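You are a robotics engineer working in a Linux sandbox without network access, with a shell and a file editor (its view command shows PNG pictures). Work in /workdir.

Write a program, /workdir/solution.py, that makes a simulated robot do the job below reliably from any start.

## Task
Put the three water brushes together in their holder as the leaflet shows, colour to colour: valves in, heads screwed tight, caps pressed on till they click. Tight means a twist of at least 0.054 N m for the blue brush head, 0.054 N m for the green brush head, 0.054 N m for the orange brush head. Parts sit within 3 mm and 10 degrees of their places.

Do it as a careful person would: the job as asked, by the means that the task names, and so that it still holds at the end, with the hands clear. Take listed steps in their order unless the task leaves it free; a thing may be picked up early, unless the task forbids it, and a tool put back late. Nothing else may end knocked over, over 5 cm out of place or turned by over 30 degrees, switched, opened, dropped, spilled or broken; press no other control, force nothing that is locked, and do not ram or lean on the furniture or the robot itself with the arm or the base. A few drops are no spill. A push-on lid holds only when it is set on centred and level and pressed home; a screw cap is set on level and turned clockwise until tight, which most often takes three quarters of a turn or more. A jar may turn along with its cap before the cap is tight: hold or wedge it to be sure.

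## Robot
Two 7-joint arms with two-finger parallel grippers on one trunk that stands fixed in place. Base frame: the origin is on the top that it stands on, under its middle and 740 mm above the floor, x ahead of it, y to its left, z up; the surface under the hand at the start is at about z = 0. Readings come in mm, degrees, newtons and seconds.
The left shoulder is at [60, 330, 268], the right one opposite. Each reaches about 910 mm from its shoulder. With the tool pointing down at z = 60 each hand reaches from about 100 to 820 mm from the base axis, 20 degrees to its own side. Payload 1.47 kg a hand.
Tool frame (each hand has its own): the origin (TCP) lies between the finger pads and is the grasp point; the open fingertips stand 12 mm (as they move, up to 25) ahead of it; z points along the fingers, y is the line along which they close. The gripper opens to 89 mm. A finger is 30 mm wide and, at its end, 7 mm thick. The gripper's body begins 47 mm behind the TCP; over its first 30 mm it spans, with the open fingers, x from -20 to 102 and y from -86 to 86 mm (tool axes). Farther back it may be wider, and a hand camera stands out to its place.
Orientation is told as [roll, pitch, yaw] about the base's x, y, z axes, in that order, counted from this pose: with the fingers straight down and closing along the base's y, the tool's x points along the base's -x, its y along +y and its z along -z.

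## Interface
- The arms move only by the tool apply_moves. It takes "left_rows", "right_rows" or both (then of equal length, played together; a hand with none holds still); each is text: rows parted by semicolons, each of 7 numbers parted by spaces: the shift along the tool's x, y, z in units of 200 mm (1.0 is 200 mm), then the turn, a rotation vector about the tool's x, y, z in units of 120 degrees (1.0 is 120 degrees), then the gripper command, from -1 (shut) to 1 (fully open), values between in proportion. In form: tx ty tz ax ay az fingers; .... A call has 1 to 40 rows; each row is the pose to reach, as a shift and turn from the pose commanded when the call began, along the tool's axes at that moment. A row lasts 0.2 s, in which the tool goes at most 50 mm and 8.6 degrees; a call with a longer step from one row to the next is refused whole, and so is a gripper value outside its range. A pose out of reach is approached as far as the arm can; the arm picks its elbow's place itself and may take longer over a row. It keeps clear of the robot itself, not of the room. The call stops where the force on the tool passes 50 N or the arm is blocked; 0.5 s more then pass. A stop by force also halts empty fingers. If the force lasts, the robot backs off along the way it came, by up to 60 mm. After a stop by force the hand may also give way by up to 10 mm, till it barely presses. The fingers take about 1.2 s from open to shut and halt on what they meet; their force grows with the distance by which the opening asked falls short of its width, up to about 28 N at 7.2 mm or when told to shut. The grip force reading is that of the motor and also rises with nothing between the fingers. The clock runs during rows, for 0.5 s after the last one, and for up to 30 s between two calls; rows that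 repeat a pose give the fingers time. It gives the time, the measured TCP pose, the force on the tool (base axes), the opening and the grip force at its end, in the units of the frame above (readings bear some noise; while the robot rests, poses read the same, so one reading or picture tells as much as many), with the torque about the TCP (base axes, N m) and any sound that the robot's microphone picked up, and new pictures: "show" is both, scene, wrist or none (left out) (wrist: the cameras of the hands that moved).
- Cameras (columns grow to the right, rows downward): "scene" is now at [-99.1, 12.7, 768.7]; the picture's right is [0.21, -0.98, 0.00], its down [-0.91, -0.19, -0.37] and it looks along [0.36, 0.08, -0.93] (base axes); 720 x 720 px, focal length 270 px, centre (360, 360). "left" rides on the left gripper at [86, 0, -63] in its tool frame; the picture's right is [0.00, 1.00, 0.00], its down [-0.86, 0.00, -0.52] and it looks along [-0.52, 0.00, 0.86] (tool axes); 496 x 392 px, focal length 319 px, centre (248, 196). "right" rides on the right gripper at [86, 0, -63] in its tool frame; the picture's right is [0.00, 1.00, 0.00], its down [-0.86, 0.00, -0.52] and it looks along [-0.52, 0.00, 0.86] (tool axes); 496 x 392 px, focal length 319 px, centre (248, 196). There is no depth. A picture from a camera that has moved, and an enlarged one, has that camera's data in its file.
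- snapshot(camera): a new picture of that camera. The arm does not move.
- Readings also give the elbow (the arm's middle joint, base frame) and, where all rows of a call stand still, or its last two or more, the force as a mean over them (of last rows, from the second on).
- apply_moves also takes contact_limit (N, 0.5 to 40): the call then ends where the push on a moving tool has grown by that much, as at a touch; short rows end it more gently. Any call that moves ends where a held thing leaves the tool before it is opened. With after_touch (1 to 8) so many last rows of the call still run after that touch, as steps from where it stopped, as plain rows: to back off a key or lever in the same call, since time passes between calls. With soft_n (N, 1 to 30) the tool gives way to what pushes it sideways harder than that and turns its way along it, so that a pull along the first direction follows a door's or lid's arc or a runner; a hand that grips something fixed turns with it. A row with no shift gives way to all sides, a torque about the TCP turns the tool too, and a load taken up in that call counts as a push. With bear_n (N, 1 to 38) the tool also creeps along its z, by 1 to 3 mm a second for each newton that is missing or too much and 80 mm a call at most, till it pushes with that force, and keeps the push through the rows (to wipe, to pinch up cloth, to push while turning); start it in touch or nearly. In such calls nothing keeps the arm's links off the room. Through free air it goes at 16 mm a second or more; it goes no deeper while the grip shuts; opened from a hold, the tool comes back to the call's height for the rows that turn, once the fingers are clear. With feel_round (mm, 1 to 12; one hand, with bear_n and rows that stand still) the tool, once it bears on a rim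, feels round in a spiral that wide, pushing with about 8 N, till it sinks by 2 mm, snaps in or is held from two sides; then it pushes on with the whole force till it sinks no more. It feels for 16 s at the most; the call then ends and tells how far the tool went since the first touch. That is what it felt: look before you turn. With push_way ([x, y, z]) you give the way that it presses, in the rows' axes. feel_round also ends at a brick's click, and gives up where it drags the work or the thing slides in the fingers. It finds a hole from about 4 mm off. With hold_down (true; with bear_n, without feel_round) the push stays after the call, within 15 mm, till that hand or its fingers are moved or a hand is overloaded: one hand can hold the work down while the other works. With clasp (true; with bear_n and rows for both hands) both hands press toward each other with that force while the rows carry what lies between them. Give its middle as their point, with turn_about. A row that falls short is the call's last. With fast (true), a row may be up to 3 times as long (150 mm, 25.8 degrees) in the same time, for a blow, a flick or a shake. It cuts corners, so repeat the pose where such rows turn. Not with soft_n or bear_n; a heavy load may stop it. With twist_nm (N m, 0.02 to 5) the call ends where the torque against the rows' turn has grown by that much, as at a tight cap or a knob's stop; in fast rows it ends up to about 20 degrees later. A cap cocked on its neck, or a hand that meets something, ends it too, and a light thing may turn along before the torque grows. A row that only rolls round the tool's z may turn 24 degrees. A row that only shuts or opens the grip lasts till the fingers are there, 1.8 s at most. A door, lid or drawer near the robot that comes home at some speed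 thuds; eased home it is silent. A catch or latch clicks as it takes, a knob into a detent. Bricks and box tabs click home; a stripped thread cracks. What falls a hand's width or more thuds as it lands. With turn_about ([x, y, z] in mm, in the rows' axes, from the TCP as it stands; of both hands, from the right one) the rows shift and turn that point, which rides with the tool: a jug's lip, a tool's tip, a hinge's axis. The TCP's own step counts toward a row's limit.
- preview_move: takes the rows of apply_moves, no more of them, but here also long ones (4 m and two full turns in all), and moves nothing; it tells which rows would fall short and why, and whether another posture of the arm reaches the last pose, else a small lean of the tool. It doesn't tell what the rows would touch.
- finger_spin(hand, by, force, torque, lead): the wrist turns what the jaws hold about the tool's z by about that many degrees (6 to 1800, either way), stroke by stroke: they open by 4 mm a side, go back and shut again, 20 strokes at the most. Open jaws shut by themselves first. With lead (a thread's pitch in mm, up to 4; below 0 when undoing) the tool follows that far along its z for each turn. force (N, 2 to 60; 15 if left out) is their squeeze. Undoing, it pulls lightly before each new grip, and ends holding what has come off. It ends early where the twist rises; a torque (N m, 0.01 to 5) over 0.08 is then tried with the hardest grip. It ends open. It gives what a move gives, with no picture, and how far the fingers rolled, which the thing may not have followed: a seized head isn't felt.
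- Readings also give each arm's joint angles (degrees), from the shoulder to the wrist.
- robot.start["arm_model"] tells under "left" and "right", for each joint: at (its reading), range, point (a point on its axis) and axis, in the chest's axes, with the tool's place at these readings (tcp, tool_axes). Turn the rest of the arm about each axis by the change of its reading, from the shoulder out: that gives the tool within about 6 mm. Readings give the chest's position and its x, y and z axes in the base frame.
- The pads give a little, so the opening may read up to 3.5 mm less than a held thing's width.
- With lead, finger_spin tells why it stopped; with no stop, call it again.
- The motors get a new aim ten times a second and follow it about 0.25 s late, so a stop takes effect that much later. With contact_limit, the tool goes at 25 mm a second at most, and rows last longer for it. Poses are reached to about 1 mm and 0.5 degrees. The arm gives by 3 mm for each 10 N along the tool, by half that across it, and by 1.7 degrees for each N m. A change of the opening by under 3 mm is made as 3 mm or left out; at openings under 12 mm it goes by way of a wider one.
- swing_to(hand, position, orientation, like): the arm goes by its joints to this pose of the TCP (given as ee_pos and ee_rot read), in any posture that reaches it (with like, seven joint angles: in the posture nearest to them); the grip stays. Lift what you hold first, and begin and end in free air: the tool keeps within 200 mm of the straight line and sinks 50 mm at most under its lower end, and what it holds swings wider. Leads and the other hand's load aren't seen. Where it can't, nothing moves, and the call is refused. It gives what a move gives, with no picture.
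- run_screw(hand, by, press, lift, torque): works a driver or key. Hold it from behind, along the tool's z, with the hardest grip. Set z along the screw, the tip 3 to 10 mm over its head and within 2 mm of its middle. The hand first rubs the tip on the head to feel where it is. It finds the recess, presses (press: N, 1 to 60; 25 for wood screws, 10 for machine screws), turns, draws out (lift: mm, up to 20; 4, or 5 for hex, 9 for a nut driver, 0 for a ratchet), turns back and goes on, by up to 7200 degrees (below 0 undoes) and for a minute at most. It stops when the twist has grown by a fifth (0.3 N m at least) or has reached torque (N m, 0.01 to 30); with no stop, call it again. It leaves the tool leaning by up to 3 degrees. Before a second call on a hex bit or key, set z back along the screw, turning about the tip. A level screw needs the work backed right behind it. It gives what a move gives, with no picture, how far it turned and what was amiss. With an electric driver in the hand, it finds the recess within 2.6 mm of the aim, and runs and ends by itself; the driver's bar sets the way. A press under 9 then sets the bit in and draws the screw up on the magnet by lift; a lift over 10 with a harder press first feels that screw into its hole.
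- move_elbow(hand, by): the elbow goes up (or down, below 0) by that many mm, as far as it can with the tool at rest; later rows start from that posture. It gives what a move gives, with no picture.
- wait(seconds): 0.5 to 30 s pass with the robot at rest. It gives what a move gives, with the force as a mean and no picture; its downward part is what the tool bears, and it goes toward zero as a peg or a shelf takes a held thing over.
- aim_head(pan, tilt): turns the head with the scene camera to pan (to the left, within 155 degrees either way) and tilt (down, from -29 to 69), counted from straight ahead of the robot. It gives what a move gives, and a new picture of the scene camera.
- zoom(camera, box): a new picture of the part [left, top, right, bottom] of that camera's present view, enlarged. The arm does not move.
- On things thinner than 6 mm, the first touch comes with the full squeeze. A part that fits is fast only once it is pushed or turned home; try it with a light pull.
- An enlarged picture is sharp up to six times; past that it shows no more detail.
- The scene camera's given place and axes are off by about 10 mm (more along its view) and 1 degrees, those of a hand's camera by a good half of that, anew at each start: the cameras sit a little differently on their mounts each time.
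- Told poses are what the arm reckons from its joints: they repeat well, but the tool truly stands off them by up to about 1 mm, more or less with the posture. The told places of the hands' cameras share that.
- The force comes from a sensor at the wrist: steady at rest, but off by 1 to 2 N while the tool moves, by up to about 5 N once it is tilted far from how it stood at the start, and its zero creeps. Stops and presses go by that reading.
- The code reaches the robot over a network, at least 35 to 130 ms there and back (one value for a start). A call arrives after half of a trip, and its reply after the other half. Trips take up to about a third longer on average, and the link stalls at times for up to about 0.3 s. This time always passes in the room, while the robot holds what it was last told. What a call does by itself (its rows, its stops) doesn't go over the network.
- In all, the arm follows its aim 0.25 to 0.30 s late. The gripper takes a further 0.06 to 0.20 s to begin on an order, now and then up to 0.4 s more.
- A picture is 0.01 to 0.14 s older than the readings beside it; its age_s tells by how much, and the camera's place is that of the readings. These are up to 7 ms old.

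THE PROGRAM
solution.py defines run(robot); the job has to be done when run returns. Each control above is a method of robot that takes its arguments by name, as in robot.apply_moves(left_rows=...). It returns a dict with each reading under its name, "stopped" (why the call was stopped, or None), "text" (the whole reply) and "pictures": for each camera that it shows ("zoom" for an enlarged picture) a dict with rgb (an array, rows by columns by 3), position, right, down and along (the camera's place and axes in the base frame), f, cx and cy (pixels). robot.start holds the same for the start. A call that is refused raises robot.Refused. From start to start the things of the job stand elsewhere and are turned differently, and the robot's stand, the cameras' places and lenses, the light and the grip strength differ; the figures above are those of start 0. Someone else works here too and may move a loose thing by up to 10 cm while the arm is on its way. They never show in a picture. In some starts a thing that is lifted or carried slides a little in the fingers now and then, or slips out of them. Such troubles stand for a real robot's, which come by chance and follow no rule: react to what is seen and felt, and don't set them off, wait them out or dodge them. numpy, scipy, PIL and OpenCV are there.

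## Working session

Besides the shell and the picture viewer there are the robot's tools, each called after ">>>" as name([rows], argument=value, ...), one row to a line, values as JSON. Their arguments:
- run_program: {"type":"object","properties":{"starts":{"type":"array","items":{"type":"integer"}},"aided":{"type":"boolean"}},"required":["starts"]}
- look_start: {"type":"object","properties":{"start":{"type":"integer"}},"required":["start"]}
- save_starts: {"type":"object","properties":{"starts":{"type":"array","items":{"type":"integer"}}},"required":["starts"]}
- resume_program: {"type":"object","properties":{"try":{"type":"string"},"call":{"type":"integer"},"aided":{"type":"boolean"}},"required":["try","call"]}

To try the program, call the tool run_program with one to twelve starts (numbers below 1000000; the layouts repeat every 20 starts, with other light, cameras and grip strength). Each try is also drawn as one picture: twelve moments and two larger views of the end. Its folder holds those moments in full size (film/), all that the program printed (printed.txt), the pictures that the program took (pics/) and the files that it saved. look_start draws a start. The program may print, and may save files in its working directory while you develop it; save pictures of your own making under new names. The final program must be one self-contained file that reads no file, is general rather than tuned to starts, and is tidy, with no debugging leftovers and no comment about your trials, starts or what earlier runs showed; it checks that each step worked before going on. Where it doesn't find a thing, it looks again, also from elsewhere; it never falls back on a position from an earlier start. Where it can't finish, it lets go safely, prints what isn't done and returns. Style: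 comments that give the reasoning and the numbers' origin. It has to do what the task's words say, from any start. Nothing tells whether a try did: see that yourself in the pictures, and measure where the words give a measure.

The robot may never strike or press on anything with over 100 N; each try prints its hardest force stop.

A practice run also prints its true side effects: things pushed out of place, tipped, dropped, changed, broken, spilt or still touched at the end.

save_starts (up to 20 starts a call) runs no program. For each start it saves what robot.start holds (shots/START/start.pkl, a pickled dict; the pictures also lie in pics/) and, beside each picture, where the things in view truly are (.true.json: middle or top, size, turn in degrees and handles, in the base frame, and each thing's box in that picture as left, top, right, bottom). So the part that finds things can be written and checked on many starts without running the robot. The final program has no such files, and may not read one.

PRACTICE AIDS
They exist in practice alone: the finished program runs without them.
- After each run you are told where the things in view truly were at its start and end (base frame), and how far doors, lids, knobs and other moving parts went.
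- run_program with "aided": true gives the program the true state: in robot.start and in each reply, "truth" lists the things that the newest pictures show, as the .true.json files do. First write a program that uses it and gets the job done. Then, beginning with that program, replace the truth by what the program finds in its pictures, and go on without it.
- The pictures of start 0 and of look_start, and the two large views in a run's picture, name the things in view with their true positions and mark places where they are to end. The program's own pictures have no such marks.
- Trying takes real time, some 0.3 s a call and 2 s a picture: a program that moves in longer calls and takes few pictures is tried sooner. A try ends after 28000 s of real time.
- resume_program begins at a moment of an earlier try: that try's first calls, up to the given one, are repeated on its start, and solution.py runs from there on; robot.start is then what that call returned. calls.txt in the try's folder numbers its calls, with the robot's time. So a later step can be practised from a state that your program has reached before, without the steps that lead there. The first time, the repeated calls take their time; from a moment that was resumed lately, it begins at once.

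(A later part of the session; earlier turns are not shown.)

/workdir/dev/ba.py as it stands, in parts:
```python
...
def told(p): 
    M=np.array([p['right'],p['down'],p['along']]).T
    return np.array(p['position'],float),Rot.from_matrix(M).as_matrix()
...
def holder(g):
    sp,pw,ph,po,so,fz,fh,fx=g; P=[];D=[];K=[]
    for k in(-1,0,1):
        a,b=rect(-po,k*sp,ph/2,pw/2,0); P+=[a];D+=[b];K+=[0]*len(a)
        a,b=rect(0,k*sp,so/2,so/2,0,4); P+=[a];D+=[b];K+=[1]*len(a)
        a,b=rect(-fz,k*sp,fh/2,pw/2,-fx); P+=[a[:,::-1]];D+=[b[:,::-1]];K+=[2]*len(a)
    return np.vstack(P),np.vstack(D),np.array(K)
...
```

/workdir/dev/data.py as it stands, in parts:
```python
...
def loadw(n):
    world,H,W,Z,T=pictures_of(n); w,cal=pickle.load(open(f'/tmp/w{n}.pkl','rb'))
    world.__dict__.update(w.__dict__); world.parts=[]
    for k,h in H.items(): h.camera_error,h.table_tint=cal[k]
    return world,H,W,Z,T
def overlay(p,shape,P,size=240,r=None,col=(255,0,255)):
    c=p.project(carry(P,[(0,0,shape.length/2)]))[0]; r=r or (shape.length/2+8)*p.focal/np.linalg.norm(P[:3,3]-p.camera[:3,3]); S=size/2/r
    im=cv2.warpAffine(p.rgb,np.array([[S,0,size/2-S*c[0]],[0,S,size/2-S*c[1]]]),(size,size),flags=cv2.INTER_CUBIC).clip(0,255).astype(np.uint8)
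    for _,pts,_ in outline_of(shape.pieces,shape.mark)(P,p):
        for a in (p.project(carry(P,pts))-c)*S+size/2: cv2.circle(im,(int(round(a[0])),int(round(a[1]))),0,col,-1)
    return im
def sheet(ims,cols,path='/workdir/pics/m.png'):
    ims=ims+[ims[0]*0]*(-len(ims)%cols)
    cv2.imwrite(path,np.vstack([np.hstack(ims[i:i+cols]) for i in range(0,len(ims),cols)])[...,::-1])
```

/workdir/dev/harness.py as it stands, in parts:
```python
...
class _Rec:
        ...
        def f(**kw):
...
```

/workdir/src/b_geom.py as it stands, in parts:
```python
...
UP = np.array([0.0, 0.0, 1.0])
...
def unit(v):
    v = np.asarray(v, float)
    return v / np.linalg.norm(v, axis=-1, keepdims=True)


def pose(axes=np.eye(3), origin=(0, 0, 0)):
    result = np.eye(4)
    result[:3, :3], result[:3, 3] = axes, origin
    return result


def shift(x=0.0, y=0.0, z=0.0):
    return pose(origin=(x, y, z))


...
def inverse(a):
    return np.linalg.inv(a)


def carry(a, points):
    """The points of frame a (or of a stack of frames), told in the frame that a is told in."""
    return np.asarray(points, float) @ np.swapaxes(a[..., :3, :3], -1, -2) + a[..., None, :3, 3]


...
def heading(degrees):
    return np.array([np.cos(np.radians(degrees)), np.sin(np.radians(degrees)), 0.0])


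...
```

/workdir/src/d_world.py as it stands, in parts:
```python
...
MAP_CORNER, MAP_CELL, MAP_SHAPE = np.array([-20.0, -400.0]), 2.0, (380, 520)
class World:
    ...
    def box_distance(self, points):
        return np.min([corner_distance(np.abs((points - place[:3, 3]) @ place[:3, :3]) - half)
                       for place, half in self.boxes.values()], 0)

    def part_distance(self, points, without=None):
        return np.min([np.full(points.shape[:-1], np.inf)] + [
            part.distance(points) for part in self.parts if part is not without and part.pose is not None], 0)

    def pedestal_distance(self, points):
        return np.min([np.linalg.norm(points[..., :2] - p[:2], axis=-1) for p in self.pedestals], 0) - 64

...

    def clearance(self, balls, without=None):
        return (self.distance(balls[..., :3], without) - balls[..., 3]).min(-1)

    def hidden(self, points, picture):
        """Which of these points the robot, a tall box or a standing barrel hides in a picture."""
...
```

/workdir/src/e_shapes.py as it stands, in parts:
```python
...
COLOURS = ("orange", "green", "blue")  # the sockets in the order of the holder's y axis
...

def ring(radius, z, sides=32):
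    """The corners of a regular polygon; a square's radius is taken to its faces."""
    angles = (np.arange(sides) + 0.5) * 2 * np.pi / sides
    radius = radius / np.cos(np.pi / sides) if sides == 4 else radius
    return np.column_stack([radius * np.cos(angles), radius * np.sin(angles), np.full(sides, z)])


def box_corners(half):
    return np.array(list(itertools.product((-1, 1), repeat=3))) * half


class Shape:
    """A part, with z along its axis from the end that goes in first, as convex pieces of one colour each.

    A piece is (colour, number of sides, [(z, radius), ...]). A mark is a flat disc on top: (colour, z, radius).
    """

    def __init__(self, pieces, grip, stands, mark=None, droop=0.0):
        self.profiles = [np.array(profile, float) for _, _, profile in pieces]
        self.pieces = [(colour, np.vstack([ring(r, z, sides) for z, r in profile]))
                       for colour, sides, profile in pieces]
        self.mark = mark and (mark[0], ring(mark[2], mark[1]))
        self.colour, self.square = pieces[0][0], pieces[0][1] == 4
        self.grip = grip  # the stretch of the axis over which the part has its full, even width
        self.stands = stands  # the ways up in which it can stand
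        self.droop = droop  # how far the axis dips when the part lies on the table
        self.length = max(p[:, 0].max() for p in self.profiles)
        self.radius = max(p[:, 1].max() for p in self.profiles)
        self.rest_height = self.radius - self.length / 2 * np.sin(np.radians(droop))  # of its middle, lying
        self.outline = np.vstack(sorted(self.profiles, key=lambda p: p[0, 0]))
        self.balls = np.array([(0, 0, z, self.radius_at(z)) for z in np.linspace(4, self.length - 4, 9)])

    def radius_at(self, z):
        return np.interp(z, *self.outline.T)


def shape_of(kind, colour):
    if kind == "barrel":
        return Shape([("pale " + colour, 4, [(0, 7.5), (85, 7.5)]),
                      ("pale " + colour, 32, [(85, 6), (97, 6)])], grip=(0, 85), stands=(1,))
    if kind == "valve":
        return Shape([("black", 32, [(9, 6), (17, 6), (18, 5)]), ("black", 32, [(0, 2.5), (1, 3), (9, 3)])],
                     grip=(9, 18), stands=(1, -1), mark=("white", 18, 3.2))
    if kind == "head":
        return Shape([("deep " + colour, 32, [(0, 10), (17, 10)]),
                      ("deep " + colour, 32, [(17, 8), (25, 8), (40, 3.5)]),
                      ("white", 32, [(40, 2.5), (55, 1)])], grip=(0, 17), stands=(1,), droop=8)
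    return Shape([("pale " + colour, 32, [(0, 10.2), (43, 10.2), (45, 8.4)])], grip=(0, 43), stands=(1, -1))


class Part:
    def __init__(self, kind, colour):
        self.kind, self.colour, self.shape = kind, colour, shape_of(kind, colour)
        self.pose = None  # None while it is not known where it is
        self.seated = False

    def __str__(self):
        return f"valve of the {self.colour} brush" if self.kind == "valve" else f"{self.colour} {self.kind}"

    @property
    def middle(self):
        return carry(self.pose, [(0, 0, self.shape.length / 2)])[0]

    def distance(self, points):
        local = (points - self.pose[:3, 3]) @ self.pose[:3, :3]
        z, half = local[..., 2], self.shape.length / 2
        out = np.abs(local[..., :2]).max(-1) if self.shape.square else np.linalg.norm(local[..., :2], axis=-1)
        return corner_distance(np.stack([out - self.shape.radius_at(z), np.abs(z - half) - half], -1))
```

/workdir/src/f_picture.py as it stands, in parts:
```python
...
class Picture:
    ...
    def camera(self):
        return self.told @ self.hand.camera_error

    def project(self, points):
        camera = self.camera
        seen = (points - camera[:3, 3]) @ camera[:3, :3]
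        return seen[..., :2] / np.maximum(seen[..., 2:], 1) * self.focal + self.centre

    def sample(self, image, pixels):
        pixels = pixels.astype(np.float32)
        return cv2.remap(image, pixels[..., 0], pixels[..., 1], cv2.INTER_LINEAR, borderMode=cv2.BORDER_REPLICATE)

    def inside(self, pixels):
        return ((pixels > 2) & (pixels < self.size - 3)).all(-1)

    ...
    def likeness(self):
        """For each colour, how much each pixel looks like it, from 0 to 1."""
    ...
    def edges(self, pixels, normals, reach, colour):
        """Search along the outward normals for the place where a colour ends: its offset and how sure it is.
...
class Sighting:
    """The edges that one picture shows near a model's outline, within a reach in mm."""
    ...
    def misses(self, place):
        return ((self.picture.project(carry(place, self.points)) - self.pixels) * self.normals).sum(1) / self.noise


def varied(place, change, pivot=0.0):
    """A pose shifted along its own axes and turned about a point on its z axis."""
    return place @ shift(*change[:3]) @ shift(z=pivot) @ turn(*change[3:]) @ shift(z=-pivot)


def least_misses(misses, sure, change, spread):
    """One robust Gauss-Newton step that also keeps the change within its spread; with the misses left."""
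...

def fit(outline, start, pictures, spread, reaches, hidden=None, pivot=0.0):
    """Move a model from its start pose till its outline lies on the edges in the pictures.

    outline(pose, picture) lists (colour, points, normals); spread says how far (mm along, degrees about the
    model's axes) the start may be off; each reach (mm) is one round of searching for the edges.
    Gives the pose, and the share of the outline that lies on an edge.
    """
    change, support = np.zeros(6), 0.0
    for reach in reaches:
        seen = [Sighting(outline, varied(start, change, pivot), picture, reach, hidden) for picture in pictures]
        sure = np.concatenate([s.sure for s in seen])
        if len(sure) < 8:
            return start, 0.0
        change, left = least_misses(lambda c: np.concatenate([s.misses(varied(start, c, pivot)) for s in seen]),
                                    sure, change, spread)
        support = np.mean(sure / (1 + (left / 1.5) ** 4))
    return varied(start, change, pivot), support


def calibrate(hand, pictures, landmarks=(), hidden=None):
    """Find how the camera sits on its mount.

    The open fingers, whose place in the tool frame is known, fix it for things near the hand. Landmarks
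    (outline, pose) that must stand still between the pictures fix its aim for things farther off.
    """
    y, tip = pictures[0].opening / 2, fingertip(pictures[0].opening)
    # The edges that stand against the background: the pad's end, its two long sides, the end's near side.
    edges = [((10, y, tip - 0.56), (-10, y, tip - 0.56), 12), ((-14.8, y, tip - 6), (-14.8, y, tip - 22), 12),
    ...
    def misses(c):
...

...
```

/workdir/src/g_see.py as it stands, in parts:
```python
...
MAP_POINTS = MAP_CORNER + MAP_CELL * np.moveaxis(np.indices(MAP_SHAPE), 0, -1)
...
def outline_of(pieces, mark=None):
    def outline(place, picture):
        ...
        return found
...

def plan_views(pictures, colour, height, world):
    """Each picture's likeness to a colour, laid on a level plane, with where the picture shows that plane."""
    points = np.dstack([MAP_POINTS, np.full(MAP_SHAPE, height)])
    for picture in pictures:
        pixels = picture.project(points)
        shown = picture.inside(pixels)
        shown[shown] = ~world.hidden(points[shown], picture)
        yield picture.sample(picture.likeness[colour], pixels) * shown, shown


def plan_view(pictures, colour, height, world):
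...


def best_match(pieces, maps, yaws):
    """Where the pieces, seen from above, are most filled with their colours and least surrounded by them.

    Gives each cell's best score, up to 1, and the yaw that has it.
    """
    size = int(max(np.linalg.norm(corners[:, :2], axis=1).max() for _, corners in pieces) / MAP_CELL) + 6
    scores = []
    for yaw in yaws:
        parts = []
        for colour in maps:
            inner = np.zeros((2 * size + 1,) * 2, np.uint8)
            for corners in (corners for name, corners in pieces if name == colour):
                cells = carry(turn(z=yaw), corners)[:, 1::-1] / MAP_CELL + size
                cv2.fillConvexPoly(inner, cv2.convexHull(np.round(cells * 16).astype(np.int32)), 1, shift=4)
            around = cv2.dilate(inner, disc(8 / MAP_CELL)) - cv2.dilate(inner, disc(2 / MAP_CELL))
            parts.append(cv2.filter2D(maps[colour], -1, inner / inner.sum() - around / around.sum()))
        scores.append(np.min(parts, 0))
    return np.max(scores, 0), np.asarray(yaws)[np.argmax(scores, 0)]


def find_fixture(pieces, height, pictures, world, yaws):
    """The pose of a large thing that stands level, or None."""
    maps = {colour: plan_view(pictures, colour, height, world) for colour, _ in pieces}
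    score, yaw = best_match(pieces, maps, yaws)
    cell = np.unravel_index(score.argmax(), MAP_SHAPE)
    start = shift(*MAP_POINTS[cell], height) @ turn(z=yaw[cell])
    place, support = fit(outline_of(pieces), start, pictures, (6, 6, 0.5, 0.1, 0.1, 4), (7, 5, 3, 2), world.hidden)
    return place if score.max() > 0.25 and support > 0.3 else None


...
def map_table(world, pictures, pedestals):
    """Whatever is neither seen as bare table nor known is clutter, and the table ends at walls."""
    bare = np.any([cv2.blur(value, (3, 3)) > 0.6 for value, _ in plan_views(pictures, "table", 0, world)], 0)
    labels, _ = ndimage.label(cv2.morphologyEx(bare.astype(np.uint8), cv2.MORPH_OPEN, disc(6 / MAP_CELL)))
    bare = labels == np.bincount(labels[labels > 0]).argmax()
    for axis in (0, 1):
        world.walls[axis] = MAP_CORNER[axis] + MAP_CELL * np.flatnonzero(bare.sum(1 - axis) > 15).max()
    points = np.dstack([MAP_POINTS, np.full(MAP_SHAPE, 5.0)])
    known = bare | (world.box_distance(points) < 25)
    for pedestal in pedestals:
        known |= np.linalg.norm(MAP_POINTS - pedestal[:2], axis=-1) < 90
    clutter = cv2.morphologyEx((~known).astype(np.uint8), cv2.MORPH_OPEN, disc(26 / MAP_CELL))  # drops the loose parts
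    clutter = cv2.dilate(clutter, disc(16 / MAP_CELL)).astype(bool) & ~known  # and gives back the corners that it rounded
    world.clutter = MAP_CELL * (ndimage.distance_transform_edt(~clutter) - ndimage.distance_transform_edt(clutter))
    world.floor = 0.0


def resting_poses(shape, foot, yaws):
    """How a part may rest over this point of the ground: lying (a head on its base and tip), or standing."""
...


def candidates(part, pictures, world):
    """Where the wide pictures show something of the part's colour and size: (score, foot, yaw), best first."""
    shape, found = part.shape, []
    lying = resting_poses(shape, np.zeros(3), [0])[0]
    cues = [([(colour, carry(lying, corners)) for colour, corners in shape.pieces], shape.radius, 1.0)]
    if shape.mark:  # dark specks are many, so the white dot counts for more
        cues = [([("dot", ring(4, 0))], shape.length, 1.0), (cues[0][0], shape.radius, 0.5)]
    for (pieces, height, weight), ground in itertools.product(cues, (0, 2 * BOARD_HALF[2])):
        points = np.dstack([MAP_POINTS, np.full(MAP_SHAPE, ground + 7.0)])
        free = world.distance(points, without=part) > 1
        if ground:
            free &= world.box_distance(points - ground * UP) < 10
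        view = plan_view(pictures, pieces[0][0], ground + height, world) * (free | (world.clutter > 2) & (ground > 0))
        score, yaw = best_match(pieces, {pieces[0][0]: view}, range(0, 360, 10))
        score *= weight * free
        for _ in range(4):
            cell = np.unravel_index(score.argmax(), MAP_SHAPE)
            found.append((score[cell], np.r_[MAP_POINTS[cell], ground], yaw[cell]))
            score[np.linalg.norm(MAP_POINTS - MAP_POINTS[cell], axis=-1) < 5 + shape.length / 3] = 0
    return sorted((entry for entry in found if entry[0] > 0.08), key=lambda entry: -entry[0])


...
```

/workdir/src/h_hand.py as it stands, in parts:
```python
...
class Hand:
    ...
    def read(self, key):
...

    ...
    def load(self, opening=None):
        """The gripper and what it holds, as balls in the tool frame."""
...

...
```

View /workdir/pics/m.png

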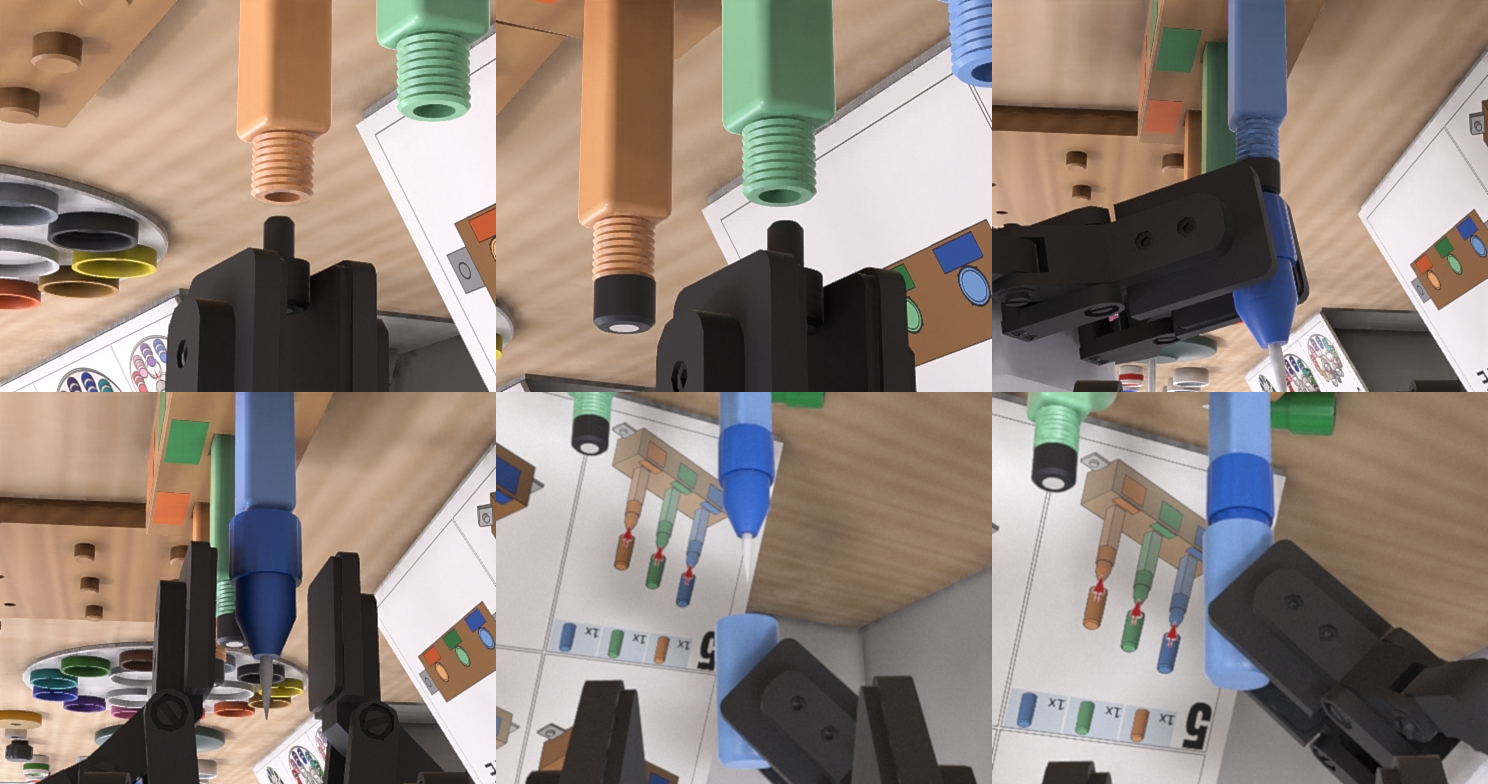

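```bash
cd /workdir; python - <<'E'
s=open('src/f_picture.py').read()
a=s.index('def fit(outline'); b=s.index('def calibrate')
s=s[:a]+'''def fit(outline, start, pictures, spread, reaches, hidden=None, pivot=0.0, slack=0.7):
    """Move a model from its start pose till its outline lies on the edges in the pictures.

    outline(pose, picture) lists (colour, points, normals); spread says how far (mm along, degrees about the
    model's axes) the start may be off; each reach (mm) is one round of searching for the edges. Each
    picture may slide by about slack mm, as the arm truly stands off its told pose by up to 1 mm.
    Gives the pose, and the share of the outline that lies on an edge.
    """
    def places(c):
        place = varied(start, c[:6], pivot)
        return [shift(*p.told[:3, :2] @ slide) @ place for p, slide in zip(pictures, c[6:].reshape(-1, 2))]

    change, support = np.zeros(6 + 2 * len(pictures)), 0.0
    for reach in reaches:
        seen = [Sighting(outline, place, picture, reach, hidden) for place, picture in zip(places(change), pictures)]
        sure = np.concatenate([[]] + [s.sure for s in seen])
        if len(sure) < 8:
            return start, 0.0
        change, left = least_misses(lambda c: np.concatenate([s.misses(p) for s, p in zip(seen, places(c))]),
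                                    sure, change, np.r_[spread, np.full(2 * len(pictures), slack)])
        support = np.mean(sure / (1 + (left / 1.5) ** 4))
    return varied(start, change[:6], pivot), support


'''+s[b:]
open('src/f_picture.py','w').write(s)
s=open('src/e_shapes.py').read()
a=s.index('def ring('); b=s.index('def box_corners')
s=s[:a]+'''def ring(radius, z, square=False):
    """Points round a circle, or round a square of this half width whose corners are rounded to 2 mm."""
    angles = (np.arange(32) + 0.5) * np.pi / 16
    ways = np.column_stack([np.cos(angles), np.sin(angles)])
    return np.column_stack([np.sign(ways) * (radius - 2) + 2 * ways if square else radius * ways, np.full(32, z)])


'''+s[b:]
a=s.index('class Shape'); b=s.index('class Part')
s=s[:a]+'''class Shape:
    """A part, with z along its axis from the end that goes in first, as convex pieces of one colour.

    A piece is a list of (z, radius). A mark is a flat disc on top: (colour, z, radius).
    """

    def __init__(self, colour, profiles, grip, stands, square=False, mark=None, bristles=0.0, droop=0.0):
        self.colour, self.square = colour, square
        self.pieces = [(colour, np.vstack([ring(r, z, square and k == 0) for z, r in profile]))
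                       for k, profile in enumerate(profiles)]
        self.mark = mark and (mark[0], ring(mark[2], mark[1]))
        self.grip = grip  # the stretch of the axis over which the part has its full, even width
        self.stands = stands  # the ways up in which it can stand
        self.droop = droop  # how far the axis dips when the part lies on the table
        self.profile = np.vstack(profiles).astype(float)
        self.length, self.radius = self.profile.max(0) + (bristles, 0)
        self.rest_height = self.radius - self.length / 2 * np.sin(np.radians(droop))  # of its middle, lying
        self.balls = np.array([(0, 0, z, self.radius_at(z)) for z in np.linspace(4, self.length - 4, 9)])

    def radius_at(self, z):
        return np.interp(z, *self.profile.T)


def shape_of(kind, colour):
    if kind == "barrel":
        return Shape("pale " + colour, [[(0, 6.5), (1.5, 7.5), (83.5, 7.5), (85, 6.5)], [(85, 6), (97, 6)]],
                     grip=(2, 83), stands=(1,), square=True)
    if kind == "valve":
        return Shape("black", [[(0, 2.5), (0.6, 3), (9, 3)], [(9, 6), (17, 6), (18, 5)]],
                     grip=(9, 17), stands=(1, -1), mark=("white", 18, 3.2))
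    if kind == "head":
        return Shape("deep " + colour, [[(0, 10), (17, 10)], [(17, 8), (25, 8), (40, 3.5)]],
                     grip=(0, 17), stands=(1,), bristles=15, droop=8)
    return Shape("pale " + colour, [[(0, 10.2), (43, 10.2), (45, 8.4)]], grip=(0, 43), stands=(1, -1))


'''+s[b:]
open('src/e_shapes.py','w').write(s)
E
cat > dev/t11.py <<'E'
exec(open('/workdir/dev/data.py').read())
import sys,time
# mean pictures of the parts in their own frame, from truth-started single-picture fits
def one(n):
    world,H,W,Z,T=loadw(n); res={}
    for t in T:
        kind=[k for k in('barrel','valve','head','cap') if k in t['name']]
        if not kind or t['centre'][2]>10.5 : continue
        kind=kind[0]; part=Part(kind,([c for c in COLOURS if c in t['name']]+['blue'])[0]); sh=part.shape
        res.setdefault('size',[]).append((kind,t['size']))
        for p in Z:
            if np.abs(p.project(np.array([t['centre']]))[0]-p.size/2).max()>70: continue
            starts=resting_poses(sh,np.r_[t['centre'][:2],0],[t['yaw']+90,t['yaw']-90]); starts=starts[2:3] if kind=='valve' else starts[:2]
            P,s=max((fit(outline_of(sh.pieces,sh.mark),S,[p],(.01,.01,.01,5 if kind!='valve' else .01,1 if kind=='head' else .01,.01),(5,3,2,1.2,.8,.6),world.hidden,sh.length/2,slack=3) for S in starts),key=lambda f:f[1])
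            P,s=fit(outline_of(sh.pieces,sh.mark),P,[p],(.01,.01,.01,.01,.01,.01),(5,),world.hidden,sh.length/2,slack=3)[0],s
            # recover the slide
            c=np.zeros(2)
            for reach in(5,3,2,1.2,.8,.8):
                pl=lambda c:shift(*p.told[:3,:2]@c)@P
                S=Sighting(outline_of(sh.pieces,sh.mark),pl(c),p,reach,world.hidden)
                if len(S.sure)<8: break
                c,left=least_misses(lambda c:S.misses(pl(c)),S.sure,c,(3,3))
            if s<.5: continue
            Q=pl(c); eye=unit(carry(inverse(Q),[p.camera[:3,3]])[0]-(0,0,sh.length/2))
            m=-S.misses(Q)*S.noise/S.scale
            ax=unit(np.diff(p.project(carry(Q,[(0,0,0),(0,0,sh.length)])),axis=0)[0])
            res.setdefault(kind,[]).append(np.column_stack([S.points[:,2],np.linalg.norm(S.points[:,:2],axis=1),S.normals@ax,m,S.sure,np.full(len(m),abs(eye[2]))]))
    return res
from multiprocessing import Pool
cv2.setNumThreads(1); R={}
for r in Pool(2).imap(one,eval(sys.argv[1])):
    for k,v in r.items(): R.setdefault(k,[]).extend(v)
print({k:set(tuple(s) for kk,s in R['size'] if kk==k) for k in('barrel','valve','head','cap')})
for k in('barrel','valve','head','cap'):
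    A=np.vstack(R[k]); A=A[A[:,4]>.7]; print(k,len(R[k]))
    side=A[np.abs(A[:,2])<.45]; st=4 if k=='barrel' else 1 if k=='valve' else 2
    print('  side',' '.join(f'{z}:{np.median(side[i,3]):+.2f}' for z in range(0,98,st) if (i:=(side[:,0]>=z)&(side[:,0]<z+st)&(side[:,1]>(3.3 if z>17 else 0))).sum()>5))
    for sg in(-1,1):
        e=A[A[:,2]*sg>.8]; print('  end',sg,' '.join(f'({z:.1f},{r:.1f}):{np.median(e[i,3]):+.2f}' for z,r in np.unique(e[:,:2].round(0),axis=0) if (i:=(e[:,:2].round(0)==(z,r)).all(1)).sum()>25))
E
time python dev/t11.py "range(10)"
```

```text
{'barrel': {(15.0, 15.0, 97.0)}, 'valve': {(12.0, 12.0, 18.0)}, 'head': {(20.0, 19.0, 55.0)}, 'cap': {(21.0, 20.0, 45.0)}}
barrel 51
  side 0:-0.27 4:-0.08 8:-0.07 12:-0.07 16:-0.06 20:-0.06 24:-0.06 28:-0.06 32:-0.06 36:-0.06 40:-0.06 44:-0.05 48:-0.06 52:-0.05 56:-0.04 60:-0.05 64:-0.04 68:-0.05 72:-0.04 76:-0.04 80:-0.07 84:-0.07 88:-0.07 92:-0.12 96:-0.29
  end -1 (0.0,7.0):-0.79 (0.0,8.0):-0.84
  end 1 (85.0,8.0):-0.01 (97.0,6.0):-0.10
valve 23
  side 9:-0.18 10:-0.09 11:-0.11 12:-0.14 13:-0.11 14:-0.09 15:-0.08 16:-0.09 17:-0.05
  end -1 (9.0,6.0):-0.06 (18.0,3.0):-0.40
  end 1 (17.0,6.0):-0.03 (18.0,3.0):-0.26
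head 33
  side 0:-0.13 2:-0.02 4:-0.02 6:-0.03 8:-0.03 10:-0.05 12:-0.04 14:-0.05 16:-0.15 18:+0.05 20:+0.04 22:+0.04 24:+0.09 26:+0.64 28:+0.74 30:+0.52 32:+0.27 34:+0.02 36:-0.19 38:-0.40
  end -1 (0.0,10.0):+0.02
  end 1 (17.0,10.0):+0.31 (40.0,3.0):-0.97
cap 46
  side 0:-0.08 2:-0.01 4:-0.02 6:+0.00 8:+0.01 10:+0.03 12:+0.05 14:+0.00 16:-0.00 18:-0.01 20:-0.04 22:-0.05 24:-0.07 26:-0.10 28:-0.10 30:-0.11 32:-0.12 34:-0.12 36:-0.13 38:-0.16 40:-0.19 42:-0.44
  end -1 (0.0,10.0):-0.08
  end 1 (45.0,8.0):-0.08
real	0m34.181s
user	1m2.487s
sys	0m1.973s
```

```bash
cd /workdir; python - <<'E'
s=open('src/e_shapes.py').read()
s=s.replace("[[(0, 6.5), (1.5, 7.5), (83.5, 7.5), (85, 6.5)], [(85, 6), (97, 6)]]","[[(0, 6), (2, 7.5), (83, 7.5), (84.7, 6.5)], [(84.7, 6), (96.6, 5.9)]]")
s=s.replace('[(9, 6), (17, 6), (18, 5)]],','[(9, 5.95), (17, 5.95), (18, 5)]],').replace('("white", 18, 3.2)','("white", 18, 3)')
s=s.replace("[[(0, 10), (17, 10)], [(17, 8), (25, 8), (40, 3.5)]]","[[(0, 10), (17.2, 10)], [(17.2, 8.1), (27.3, 8.1), (39, 3.3)]]").replace("bristles=15","bristles=16")
s=s.replace("[[(0, 10.2), (43, 10.2), (45, 8.4)]], grip=(0, 43)","[[(0, 10.2), (12, 10.25), (42, 10), (45, 8.2)]], grip=(0, 42)")
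open('src/e_shapes.py','w').write(s)
E
python dev/t11.py "range(10,20)"
```

```text
{'barrel': {(15.0, 15.0, 97.0)}, 'valve': {(12.0, 12.0, 18.0)}, 'head': {(20.0, 19.0, 55.0)}, 'cap': {(21.0, 20.0, 45.0)}}
barrel 47
  side 0:-0.12 4:-0.05 8:-0.05 12:-0.05 16:-0.04 20:-0.05 24:-0.04 28:-0.05 32:-0.04 36:-0.04 40:-0.03 44:-0.03 48:-0.04 52:-0.04 56:-0.04 60:-0.03 64:-0.03 68:-0.04 72:-0.03 76:-0.03 80:-0.05 84:-0.09 88:-0.03 92:-0.05 96:-0.20
  end -1 (0.0,6.0):-0.29 (0.0,7.0):-0.31 (0.0,8.0):-0.27
  end 1 (97.0,6.0):-0.12
valve 65
  side 9:-0.49 10:-0.23 11:-0.12 12:-0.11 13:-0.08 14:-0.07 15:-0.05 16:-0.04 17:-0.03
  end -1 (9.0,6.0):-0.95 (18.0,3.0):-0.17
  end 1 (17.0,6.0):-0.03 (18.0,3.0):-0.08
head 50
  side 0:-0.19 2:-0.03 4:-0.04 6:-0.05 8:-0.07 10:-0.08 12:-0.10 14:-0.12 16:-0.20 18:-0.06 20:-0.07 22:-0.08 24:-0.09 26:-0.06 28:+0.15 30:+0.11 32:+0.08 34:+0.04 36:+0.02 38:+0.00
  end -1 (0.0,10.0):+0.01
  end 1 (17.0,10.0):+0.15 (39.0,3.0):-0.19
cap 47
  side 0:-0.03 2:-0.02 4:-0.00 6:+0.00 8:+0.01 10:+0.03 12:+0.03 14:+0.04 16:+0.01 18:-0.01 20:-0.02 22:-0.04 24:-0.05 26:-0.06 28:-0.08 30:-0.10 32:-0.13 34:-0.16 36:-0.19 38:-0.18 40:-0.25 42:-0.25
  end -1 (0.0,10.0):-0.06
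  end 1 (45.0,8.0):-0.10
```

```bash
cd /workdir; python - <<'E'
s=open('src/e_shapes.py').read()
s=s.replace("[[(0, 2.5), (0.6, 3), (9, 3)], [(9, 5.95), (17, 5.95), (18, 5)]],","[[(0, 2.5), (0.6, 3), (9.8, 3)], [(9.8, 5.95), (17, 5.95), (18, 5)]],").replace("grip=(9, 17)","grip=(10, 17)")
s=s.replace("[(0, 10.2), (12, 10.25), (42, 10), (45, 8.2)]","[(0, 10.2), (12, 10.25), (42, 9.8), (45, 8.1)]")
s=s.replace("[(0, 10), (17.2, 10)], [(17.2, 8.1), (27.3, 8.1), (39, 3.3)]","[(0, 10), (17.3, 9.85)], [(17.3, 8.05), (27.6, 8.05), (38.8, 3.3)]").replace("bristles=16","bristles=16.2")
s=s.replace("[(0, 6), (2, 7.5), (83, 7.5), (84.7, 6.5)], [(84.7, 6), (96.6, 5.9)]","[(0, 5.6), (2, 7.5), (83, 7.5), (84.6, 6.5)], [(84.6, 6), (96.5, 5.9)]")
open('src/e_shapes.py','w').write(s)

s=open('src/g_see.py').read()
a=s.index('def plan_views'); b=s.index('def best_match')
s=s[:a]+'''class PlanView:
    """Wide pictures laid on a surface over the map, given by its heights."""

    def __init__(self, pictures, heights, world):
        self.points = np.dstack([MAP_POINTS, np.broadcast_to(heights, MAP_SHAPE)])
        self.views = []
        for picture in pictures:
            pixels = picture.project(self.points).astype(np.float32)
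            shown = picture.inside(pixels)
            shown[shown] = ~world.hidden(self.points[shown], picture)
            self.views.append((picture, pixels, shown))
        self.count = np.sum([shown for _, _, shown in self.views], 0)

    def each(self, colour):
        return [picture.sample(picture.likeness[colour], pixels) * shown for picture, pixels, shown in self.views]

    def mean(self, colour):
        return (np.sum(self.each(colour), 0) / (self.count + 0.3)).astype(np.float32)


'''+s[b:]
s=s.replace('''    maps = {colour: plan_view(pictures, colour, height, world) for colour, _ in pieces}
    score, yaw = best_match(pieces, maps, yaws)''','''    view = PlanView(pictures, height, world)
    score, yaw = best_match(pieces, {colour: view.mean(colour) for colour, _ in pieces}, yaws)''')
s=s.replace('''for value, _ in plan_views(pictures, "table", 0, world)], 0)''','''for value in PlanView(pictures, 0, world).each("table")], 0)''')
a=s.index('def candidates')
s=s[:a]+'''class Search:
    """Looks for parts in wide pictures, on the table and on top of the peg board and the holder."""

    def __init__(self, pictures, world):
        self.pictures, self.world = pictures, world
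        self.ground = world.ground(MAP_POINTS)
        self.low, self.high = (PlanView(pictures, self.ground + z, world) for z in (8, 18))
        self.open = world.fixed_distance(self.low.points) > 1

    def spots(self, part):
        """Where there is something of the part's colour and size: (score, foot, yaw), the best first."""
        shape, found = part.shape, []
        lying = resting_poses(shape, np.zeros(3), [0])[0]
        cues = [([(colour, carry(lying, corners)) for colour, corners in shape.pieces], self.low, 1.0)]
        if shape.mark:  # dark specks are many, so the white dot counts for more
            cues = [([("dot", ring(4, 0))], self.high, 1.0), (cues[0][0], self.low, 0.7)]
        free = self.open & (self.world.part_distance(self.low.points, without=part) > 1.5)
        for pieces, view, weight in cues:
            colour = pieces[0][0]
            score, yaw = best_match(pieces, {colour: view.mean(colour) * self.open}, range(0, 360, 10))
            score *= weight * free
            for _ in range(5):
                cell = np.unravel_index(score.argmax(), MAP_SHAPE)
                found.append((score[cell], np.r_[MAP_POINTS[cell], self.ground[cell]], yaw[cell]))
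                score[np.linalg.norm(MAP_POINTS - MAP_POINTS[cell], axis=-1) < 5 + shape.length / 3] = 0
        return sorted((entry for entry in found if entry[0] > 0.1), key=lambda entry: -entry[0])


def fit_part(part, start, pictures, hidden, spread, reaches, slack=0.7):
    """Fit a part that may be off by spread = (mm level, mm in height, degrees)."""
    shape, (level, height, lean) = part.shape, spread
    moves = np.where(np.abs(start[2, :3]) > 0.7, height, level)
    return fit(outline_of(shape.pieces, shape.mark), start, pictures,
               (*moves, lean, lean, lean / 3 if shape.square else 1e-3), reaches, hidden, shape.length / 2, slack)


def best_pose(part, foot, yaw, pictures, world):
    """Try every way in which the part may rest there: the pose that fits best, and its support."""
    yaws = yaw + np.arange(0, 360, 60 if part.kind == "valve" else 180)
    pictures = [p for p in pictures if p.inside(p.project(foot))]
    fits = [fit_part(part, start, pictures, world.hidden, (4, 2, 10), (6, 4, 2.5, 1.5, 1))
            for start in resting_poses(part.shape, foot, yaws)]
    return fits
'''
open('src/g_see.py','w').write(s)

s=open('src/d_world.py').read()
a=s.index('    def pedestal_distance'); b=s.index('    def clearance')
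s=s[:a]+'''    def ground(self, places):
        """The height of what a thing would lie on at these places: the table, the board or the holder."""
        heights = np.zeros(places.shape[:-1])
        for place, half in (self.boxes[name] for name in ("board", "holder") if name in self.boxes):
            heights[(np.abs((places - place[:2, 3]) @ place[:2, :2]) < half[:2]).all(-1)] = 2 * half[2]
        return heights

    def fixed_distance(self, points):
        gaps = [points[..., 2] - self.floor, (self.walls - points[..., :2]).min(-1), self.box_distance(points)]
        gaps += [np.maximum(np.linalg.norm(points[..., :2] - p[:2], axis=-1) - 64, points[..., 2] - 20)
                 for p in self.pedestals]  # the flanges on which the arms stand
        if self.clutter is not None:
            # What is not known more exactly is taken to be as bad as the leaflet's easel on top of the
            # palette: 40 mm straight up from its outline, then rising at 68 degrees to 280 mm.
            cells = np.moveaxis((points[..., :2] - MAP_CORNER) / MAP_CELL, -1, 0)
            side = ndimage.map_coordinates(self.clutter, cells, order=1, mode="nearest") - 3
            height = points[..., 2]
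            gaps.append(np.max([side, 0.927 * side + 0.375 * (height - 40), height - 280], 0))
        return np.min(gaps, 0)

    def distance(self, points, without=None):
        return np.minimum(self.fixed_distance(points), self.part_distance(points, without))

'''+s[b:]
open('src/d_world.py','w').write(s)
E
cat > dev/t10.py <<'E'
exec(open('/workdir/dev/data.py').read())
import sys,time
def one(n):
    world,H,W,Z,T=loadw(n); out=[]; ims=[]; t0=time.time(); keep=[]; S=Search(W,world); log=[]
    for kind in('barrel','head','cap','valve'):
        for c in COLOURS:
            part=Part(kind,c); cs=S.spots(part)
            s,foot,yaw=cs[0]
            fw=best_pose(part,foot,yaw,W,world); k=np.argmax([f[1] for f in fw]); part.pose=fw[k][0]
            z=[p for p in Z if np.abs(p.project(part.middle[None])[0]-p.size/2).max()<90]
            fz=best_pose(part,foot,yaw,z,world) if z else fw; kz=np.argmax([f[1] for f in fz]); m=part.middle; aw=part.pose[:3,2]; part.pose=fz[kz][0]
            keep.append([Z.index(p) for p in z])
            t=min((t for t in T if kind in t['name'] and (c in t['name'] or kind=='valve')),key=lambda t:np.linalg.norm(part.middle-t['centre']))
            ax=UP if kind=='valve' else heading(t['yaw']+90); 
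            false=[max(f[1] for f in best_pose(part,f2,y2,W,world)) for s2,f2,y2 in cs[1:3] if s2>.3 and np.linalg.norm(f2-foot)>40 and (kind!='valve' or c=='blue')]
            world.parts.append(part)
            sw=np.sort([f[1] for f in fw])[::-1]; sz=np.sort([f[1] for f in fz])[::-1]
            log.append((n,kind,c,s,sw[0],sw[1],sz[0],sz[1],len(z),aw@ax,part.pose[:3,2]@ax,m-t['centre'],part.middle-t['centre'],false,t.get('tilt')))
    pickle.dump(([(p.kind,p.colour,p.pose) for p in world.parts],keep,log),open(f'/tmp/p{n}.pkl','wb'))
    return n,round(time.time()-t0)
from multiprocessing import Pool
cv2.setNumThreads(1)
print(list(Pool(2).imap(one,eval(sys.argv[1]))))
E
cat > dev/t10b.py <<'E'
import pickle,numpy as np
np.set_printoptions(precision=2,suppress=True,linewidth=200)
L=[l for n in range(20) for l in pickle.load(open(f'/tmp/p{n}.pkl','rb'))[2]]
for kind in('barrel','head','cap','valve'):
    A=[l for l in L if l[1]==kind]; pc=lambda v:np.percentile(v,[0,10,50,100])
    print(kind,'score',pc([l[3] for l in A]),'wide',pc([l[4] for l in A]),'zoom',pc([l[6] for l in A]),'false',pc([f for l in A for f in l[13]] or [0]))
    print('   dirw',np.unique(np.round([l[9] for l in A]),return_counts=True),'dirz',np.unique(np.round([l[10] for l in A]),return_counts=True),'errw',np.mean([l[11] for l in A],0),np.std([l[11] for l in A],0),'errz',np.mean([l[12] for l in A],0),np.std([l[12] for l in A],0))
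    for l in A:
        if np.abs(l[12]).max()>3.5 or l[6]<.45: print('     ',l[:3],np.array(l[3:11]),l[12].round(),np.array(l[13]))
E
time python dev/t10.py "range(20)"; python dev/t10b.py
```

```text
[(0, 30), (1, 30), (2, 23), (3, 30), (4, 30), (5, 29), (6, 26), (7, 24), (8, 27), (9, 29), (10, 28), (11, 28), (12, 20), (13, 21), (14, 23), (15, 22), (16, 20), (17, 22), (18, 19), (19, 21)]
barrel score [0.59 0.7  0.76 0.85] wide [0.59 0.77 0.89 0.98] zoom [0.5  0.68 0.87 0.97] false [0.2  0.25 0.39 0.56]
   dirw (array([1.]), array([60])) dirz (array([1.]), array([60])) errw [-0.35 -0.37 -0.88] [0.77 1.05 1.05] errz [-0.13 -0.26 -1.6 ] [0.77 1.08 0.84]
      (0, 'barrel', 'orange') [0.75 0.63 0.54 0.9  0.67 2.   1.   1.  ] [ 1.  0. -4.] [0.48 0.49]
head score [0.49 0.62 0.71 0.86] wide [0.46 0.7  0.8  0.97] zoom [0.42 0.61 0.8  0.96] false [0.26 0.29 0.32 0.43]
   dirw (array([-1.,  0.,  1.]), array([57,  1,  2])) dirz (array([-1.,  1.]), array([58,  2])) errw [-0.45 -0.08 -1.35] [0.93 1.01 2.82] errz [-0.4  -0.03 -1.38] [0.97 0.95 1.34]
      (1, 'head', 'blue') [ 0.72  0.8   0.3   0.61  0.21  2.   -0.95 -0.95] [-3. -1. -6.] [0.35]
      (10, 'head', 'blue') [ 0.64  0.83  0.22  0.7   0.2   2.   -0.99 -0.99] [-1.  1. -4.] [0.29]
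      (11, 'head', 'blue') [ 0.68  0.86  0.39  0.78  0.28  1.   -0.97 -0.99] [-1. -1. -4.] [0.32]
      (16, 'head', 'blue') [ 0.56  0.49  0.26  0.42  0.14  2.   -1.   -0.99] [-0.  1. -1.] [0.31]
      (19, 'head', 'green') [ 0.57  0.84  0.45  0.69  0.17  2.   -0.97 -0.99] [-2. -0. -4.] [0.36]
cap score [0.56 0.63 0.77 0.85] wide [0.46 0.64 0.87 0.98] zoom [0.2  0.51 0.82 0.99] false [0.24 0.26 0.33 0.56]
   dirw (array([-1.,  1.]), array([54,  6])) dirz (array([-1.,  1.]), array([56,  4])) errw [ 0.25  0.04 -0.46] [1.19 0.94 0.99] errz [-0.07  0.09 -0.95] [1.09 0.91 1.25]
      (5, 'cap', 'orange') [ 0.69  0.49  0.49  0.41  0.22  2.   -0.98  1.  ] [ 1.  1. -3.] [0.39 0.28]
      (5, 'cap', 'blue') [ 0.8   0.94  0.86  0.79  0.61  2.   -1.   -1.  ] [-0.  2. -5.] []
      (10, 'cap', 'blue') [ 0.8   0.87  0.77  0.8   0.57  3.   -1.   -1.  ] [-1.  0. -4.] []
      (15, 'cap', 'orange') [ 0.68  0.66  0.6   0.37  0.35  2.   -1.   -1.  ] [ 5.  1. -0.] [0.38 0.33]
      (18, 'cap', 'orange') [ 0.61  0.46  0.46  0.2   0.16  2.   -1.   -1.  ] [ 4.  0. -0.] [0.4  0.26]
valve score [0.61 0.71 0.84 0.91] wide [0.46 0.67 0.85 0.97] zoom [0.58 0.65 0.74 1.  ] false [0.   0.   0.78 0.99]
   dirw (array([-1.,  1.]), array([ 1, 59])) dirz (array([-1.,  1.]), array([ 8, 52])) errw [-0.02  0.04 -0.6 ] [0.64 0.92 0.85] errz [-0.07 -0.07 -0.62] [0.78 1.04 1.07]
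real	4m23.765s
user	8m19.894s
sys	0m10.221s
```

```bash
cd /workdir; cat > dev/t12.py <<'E'
exec(open('/workdir/dev/data.py').read())
ims=[]
for n in range(20):
    P,keep,log=pickle.load(open(f'/tmp/p{n}.pkl','rb')); sel=[i for i,l in enumerate(log) if l[1] in('head','cap') and (l[10]>0 or l[6]<.45)]
    if not sel: continue
    world,H,W,Z,T=loadw(n)
    for i in sel:
        print(log[i][:3],np.array(log[i][3:11]),log[i][-1])
        for k in (keep[i]*2)[:2]: ims.append(overlay(Z[k],shape_of(*P[i][:2]),P[i][2],r=200))
sheet(ims,6)
E
python dev/t12.py
```

```text
(5, 'cap', 'orange') [ 0.69  0.49  0.49  0.41  0.22  2.   -0.98  1.  ] 90
(6, 'cap', 'green') [0.85 0.88 0.81 0.82 0.57 3.   1.   1.  ] 90
(7, 'cap', 'orange') [0.83 0.94 0.9  0.89 0.6  3.   1.   1.  ] 90
(8, 'cap', 'blue') [ 0.79  0.87  0.83  0.6   0.6   2.   -1.    0.99] 90
(9, 'head', 'green') [0.73 0.82 0.29 0.8  0.17 3.   0.88 0.89] 99
(15, 'cap', 'orange') [ 0.68  0.66  0.6   0.37  0.35  2.   -1.   -1.  ] 90
(16, 'head', 'blue') [ 0.56  0.49  0.26  0.42  0.14  2.   -1.   -0.99] 98
(18, 'head', 'green') [0.73 0.71 0.27 0.8  0.17 3.   1.   0.99] 98
(18, 'cap', 'orange') [ 0.61  0.46  0.46  0.2   0.16  2.   -1.   -1.  ] 90
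```

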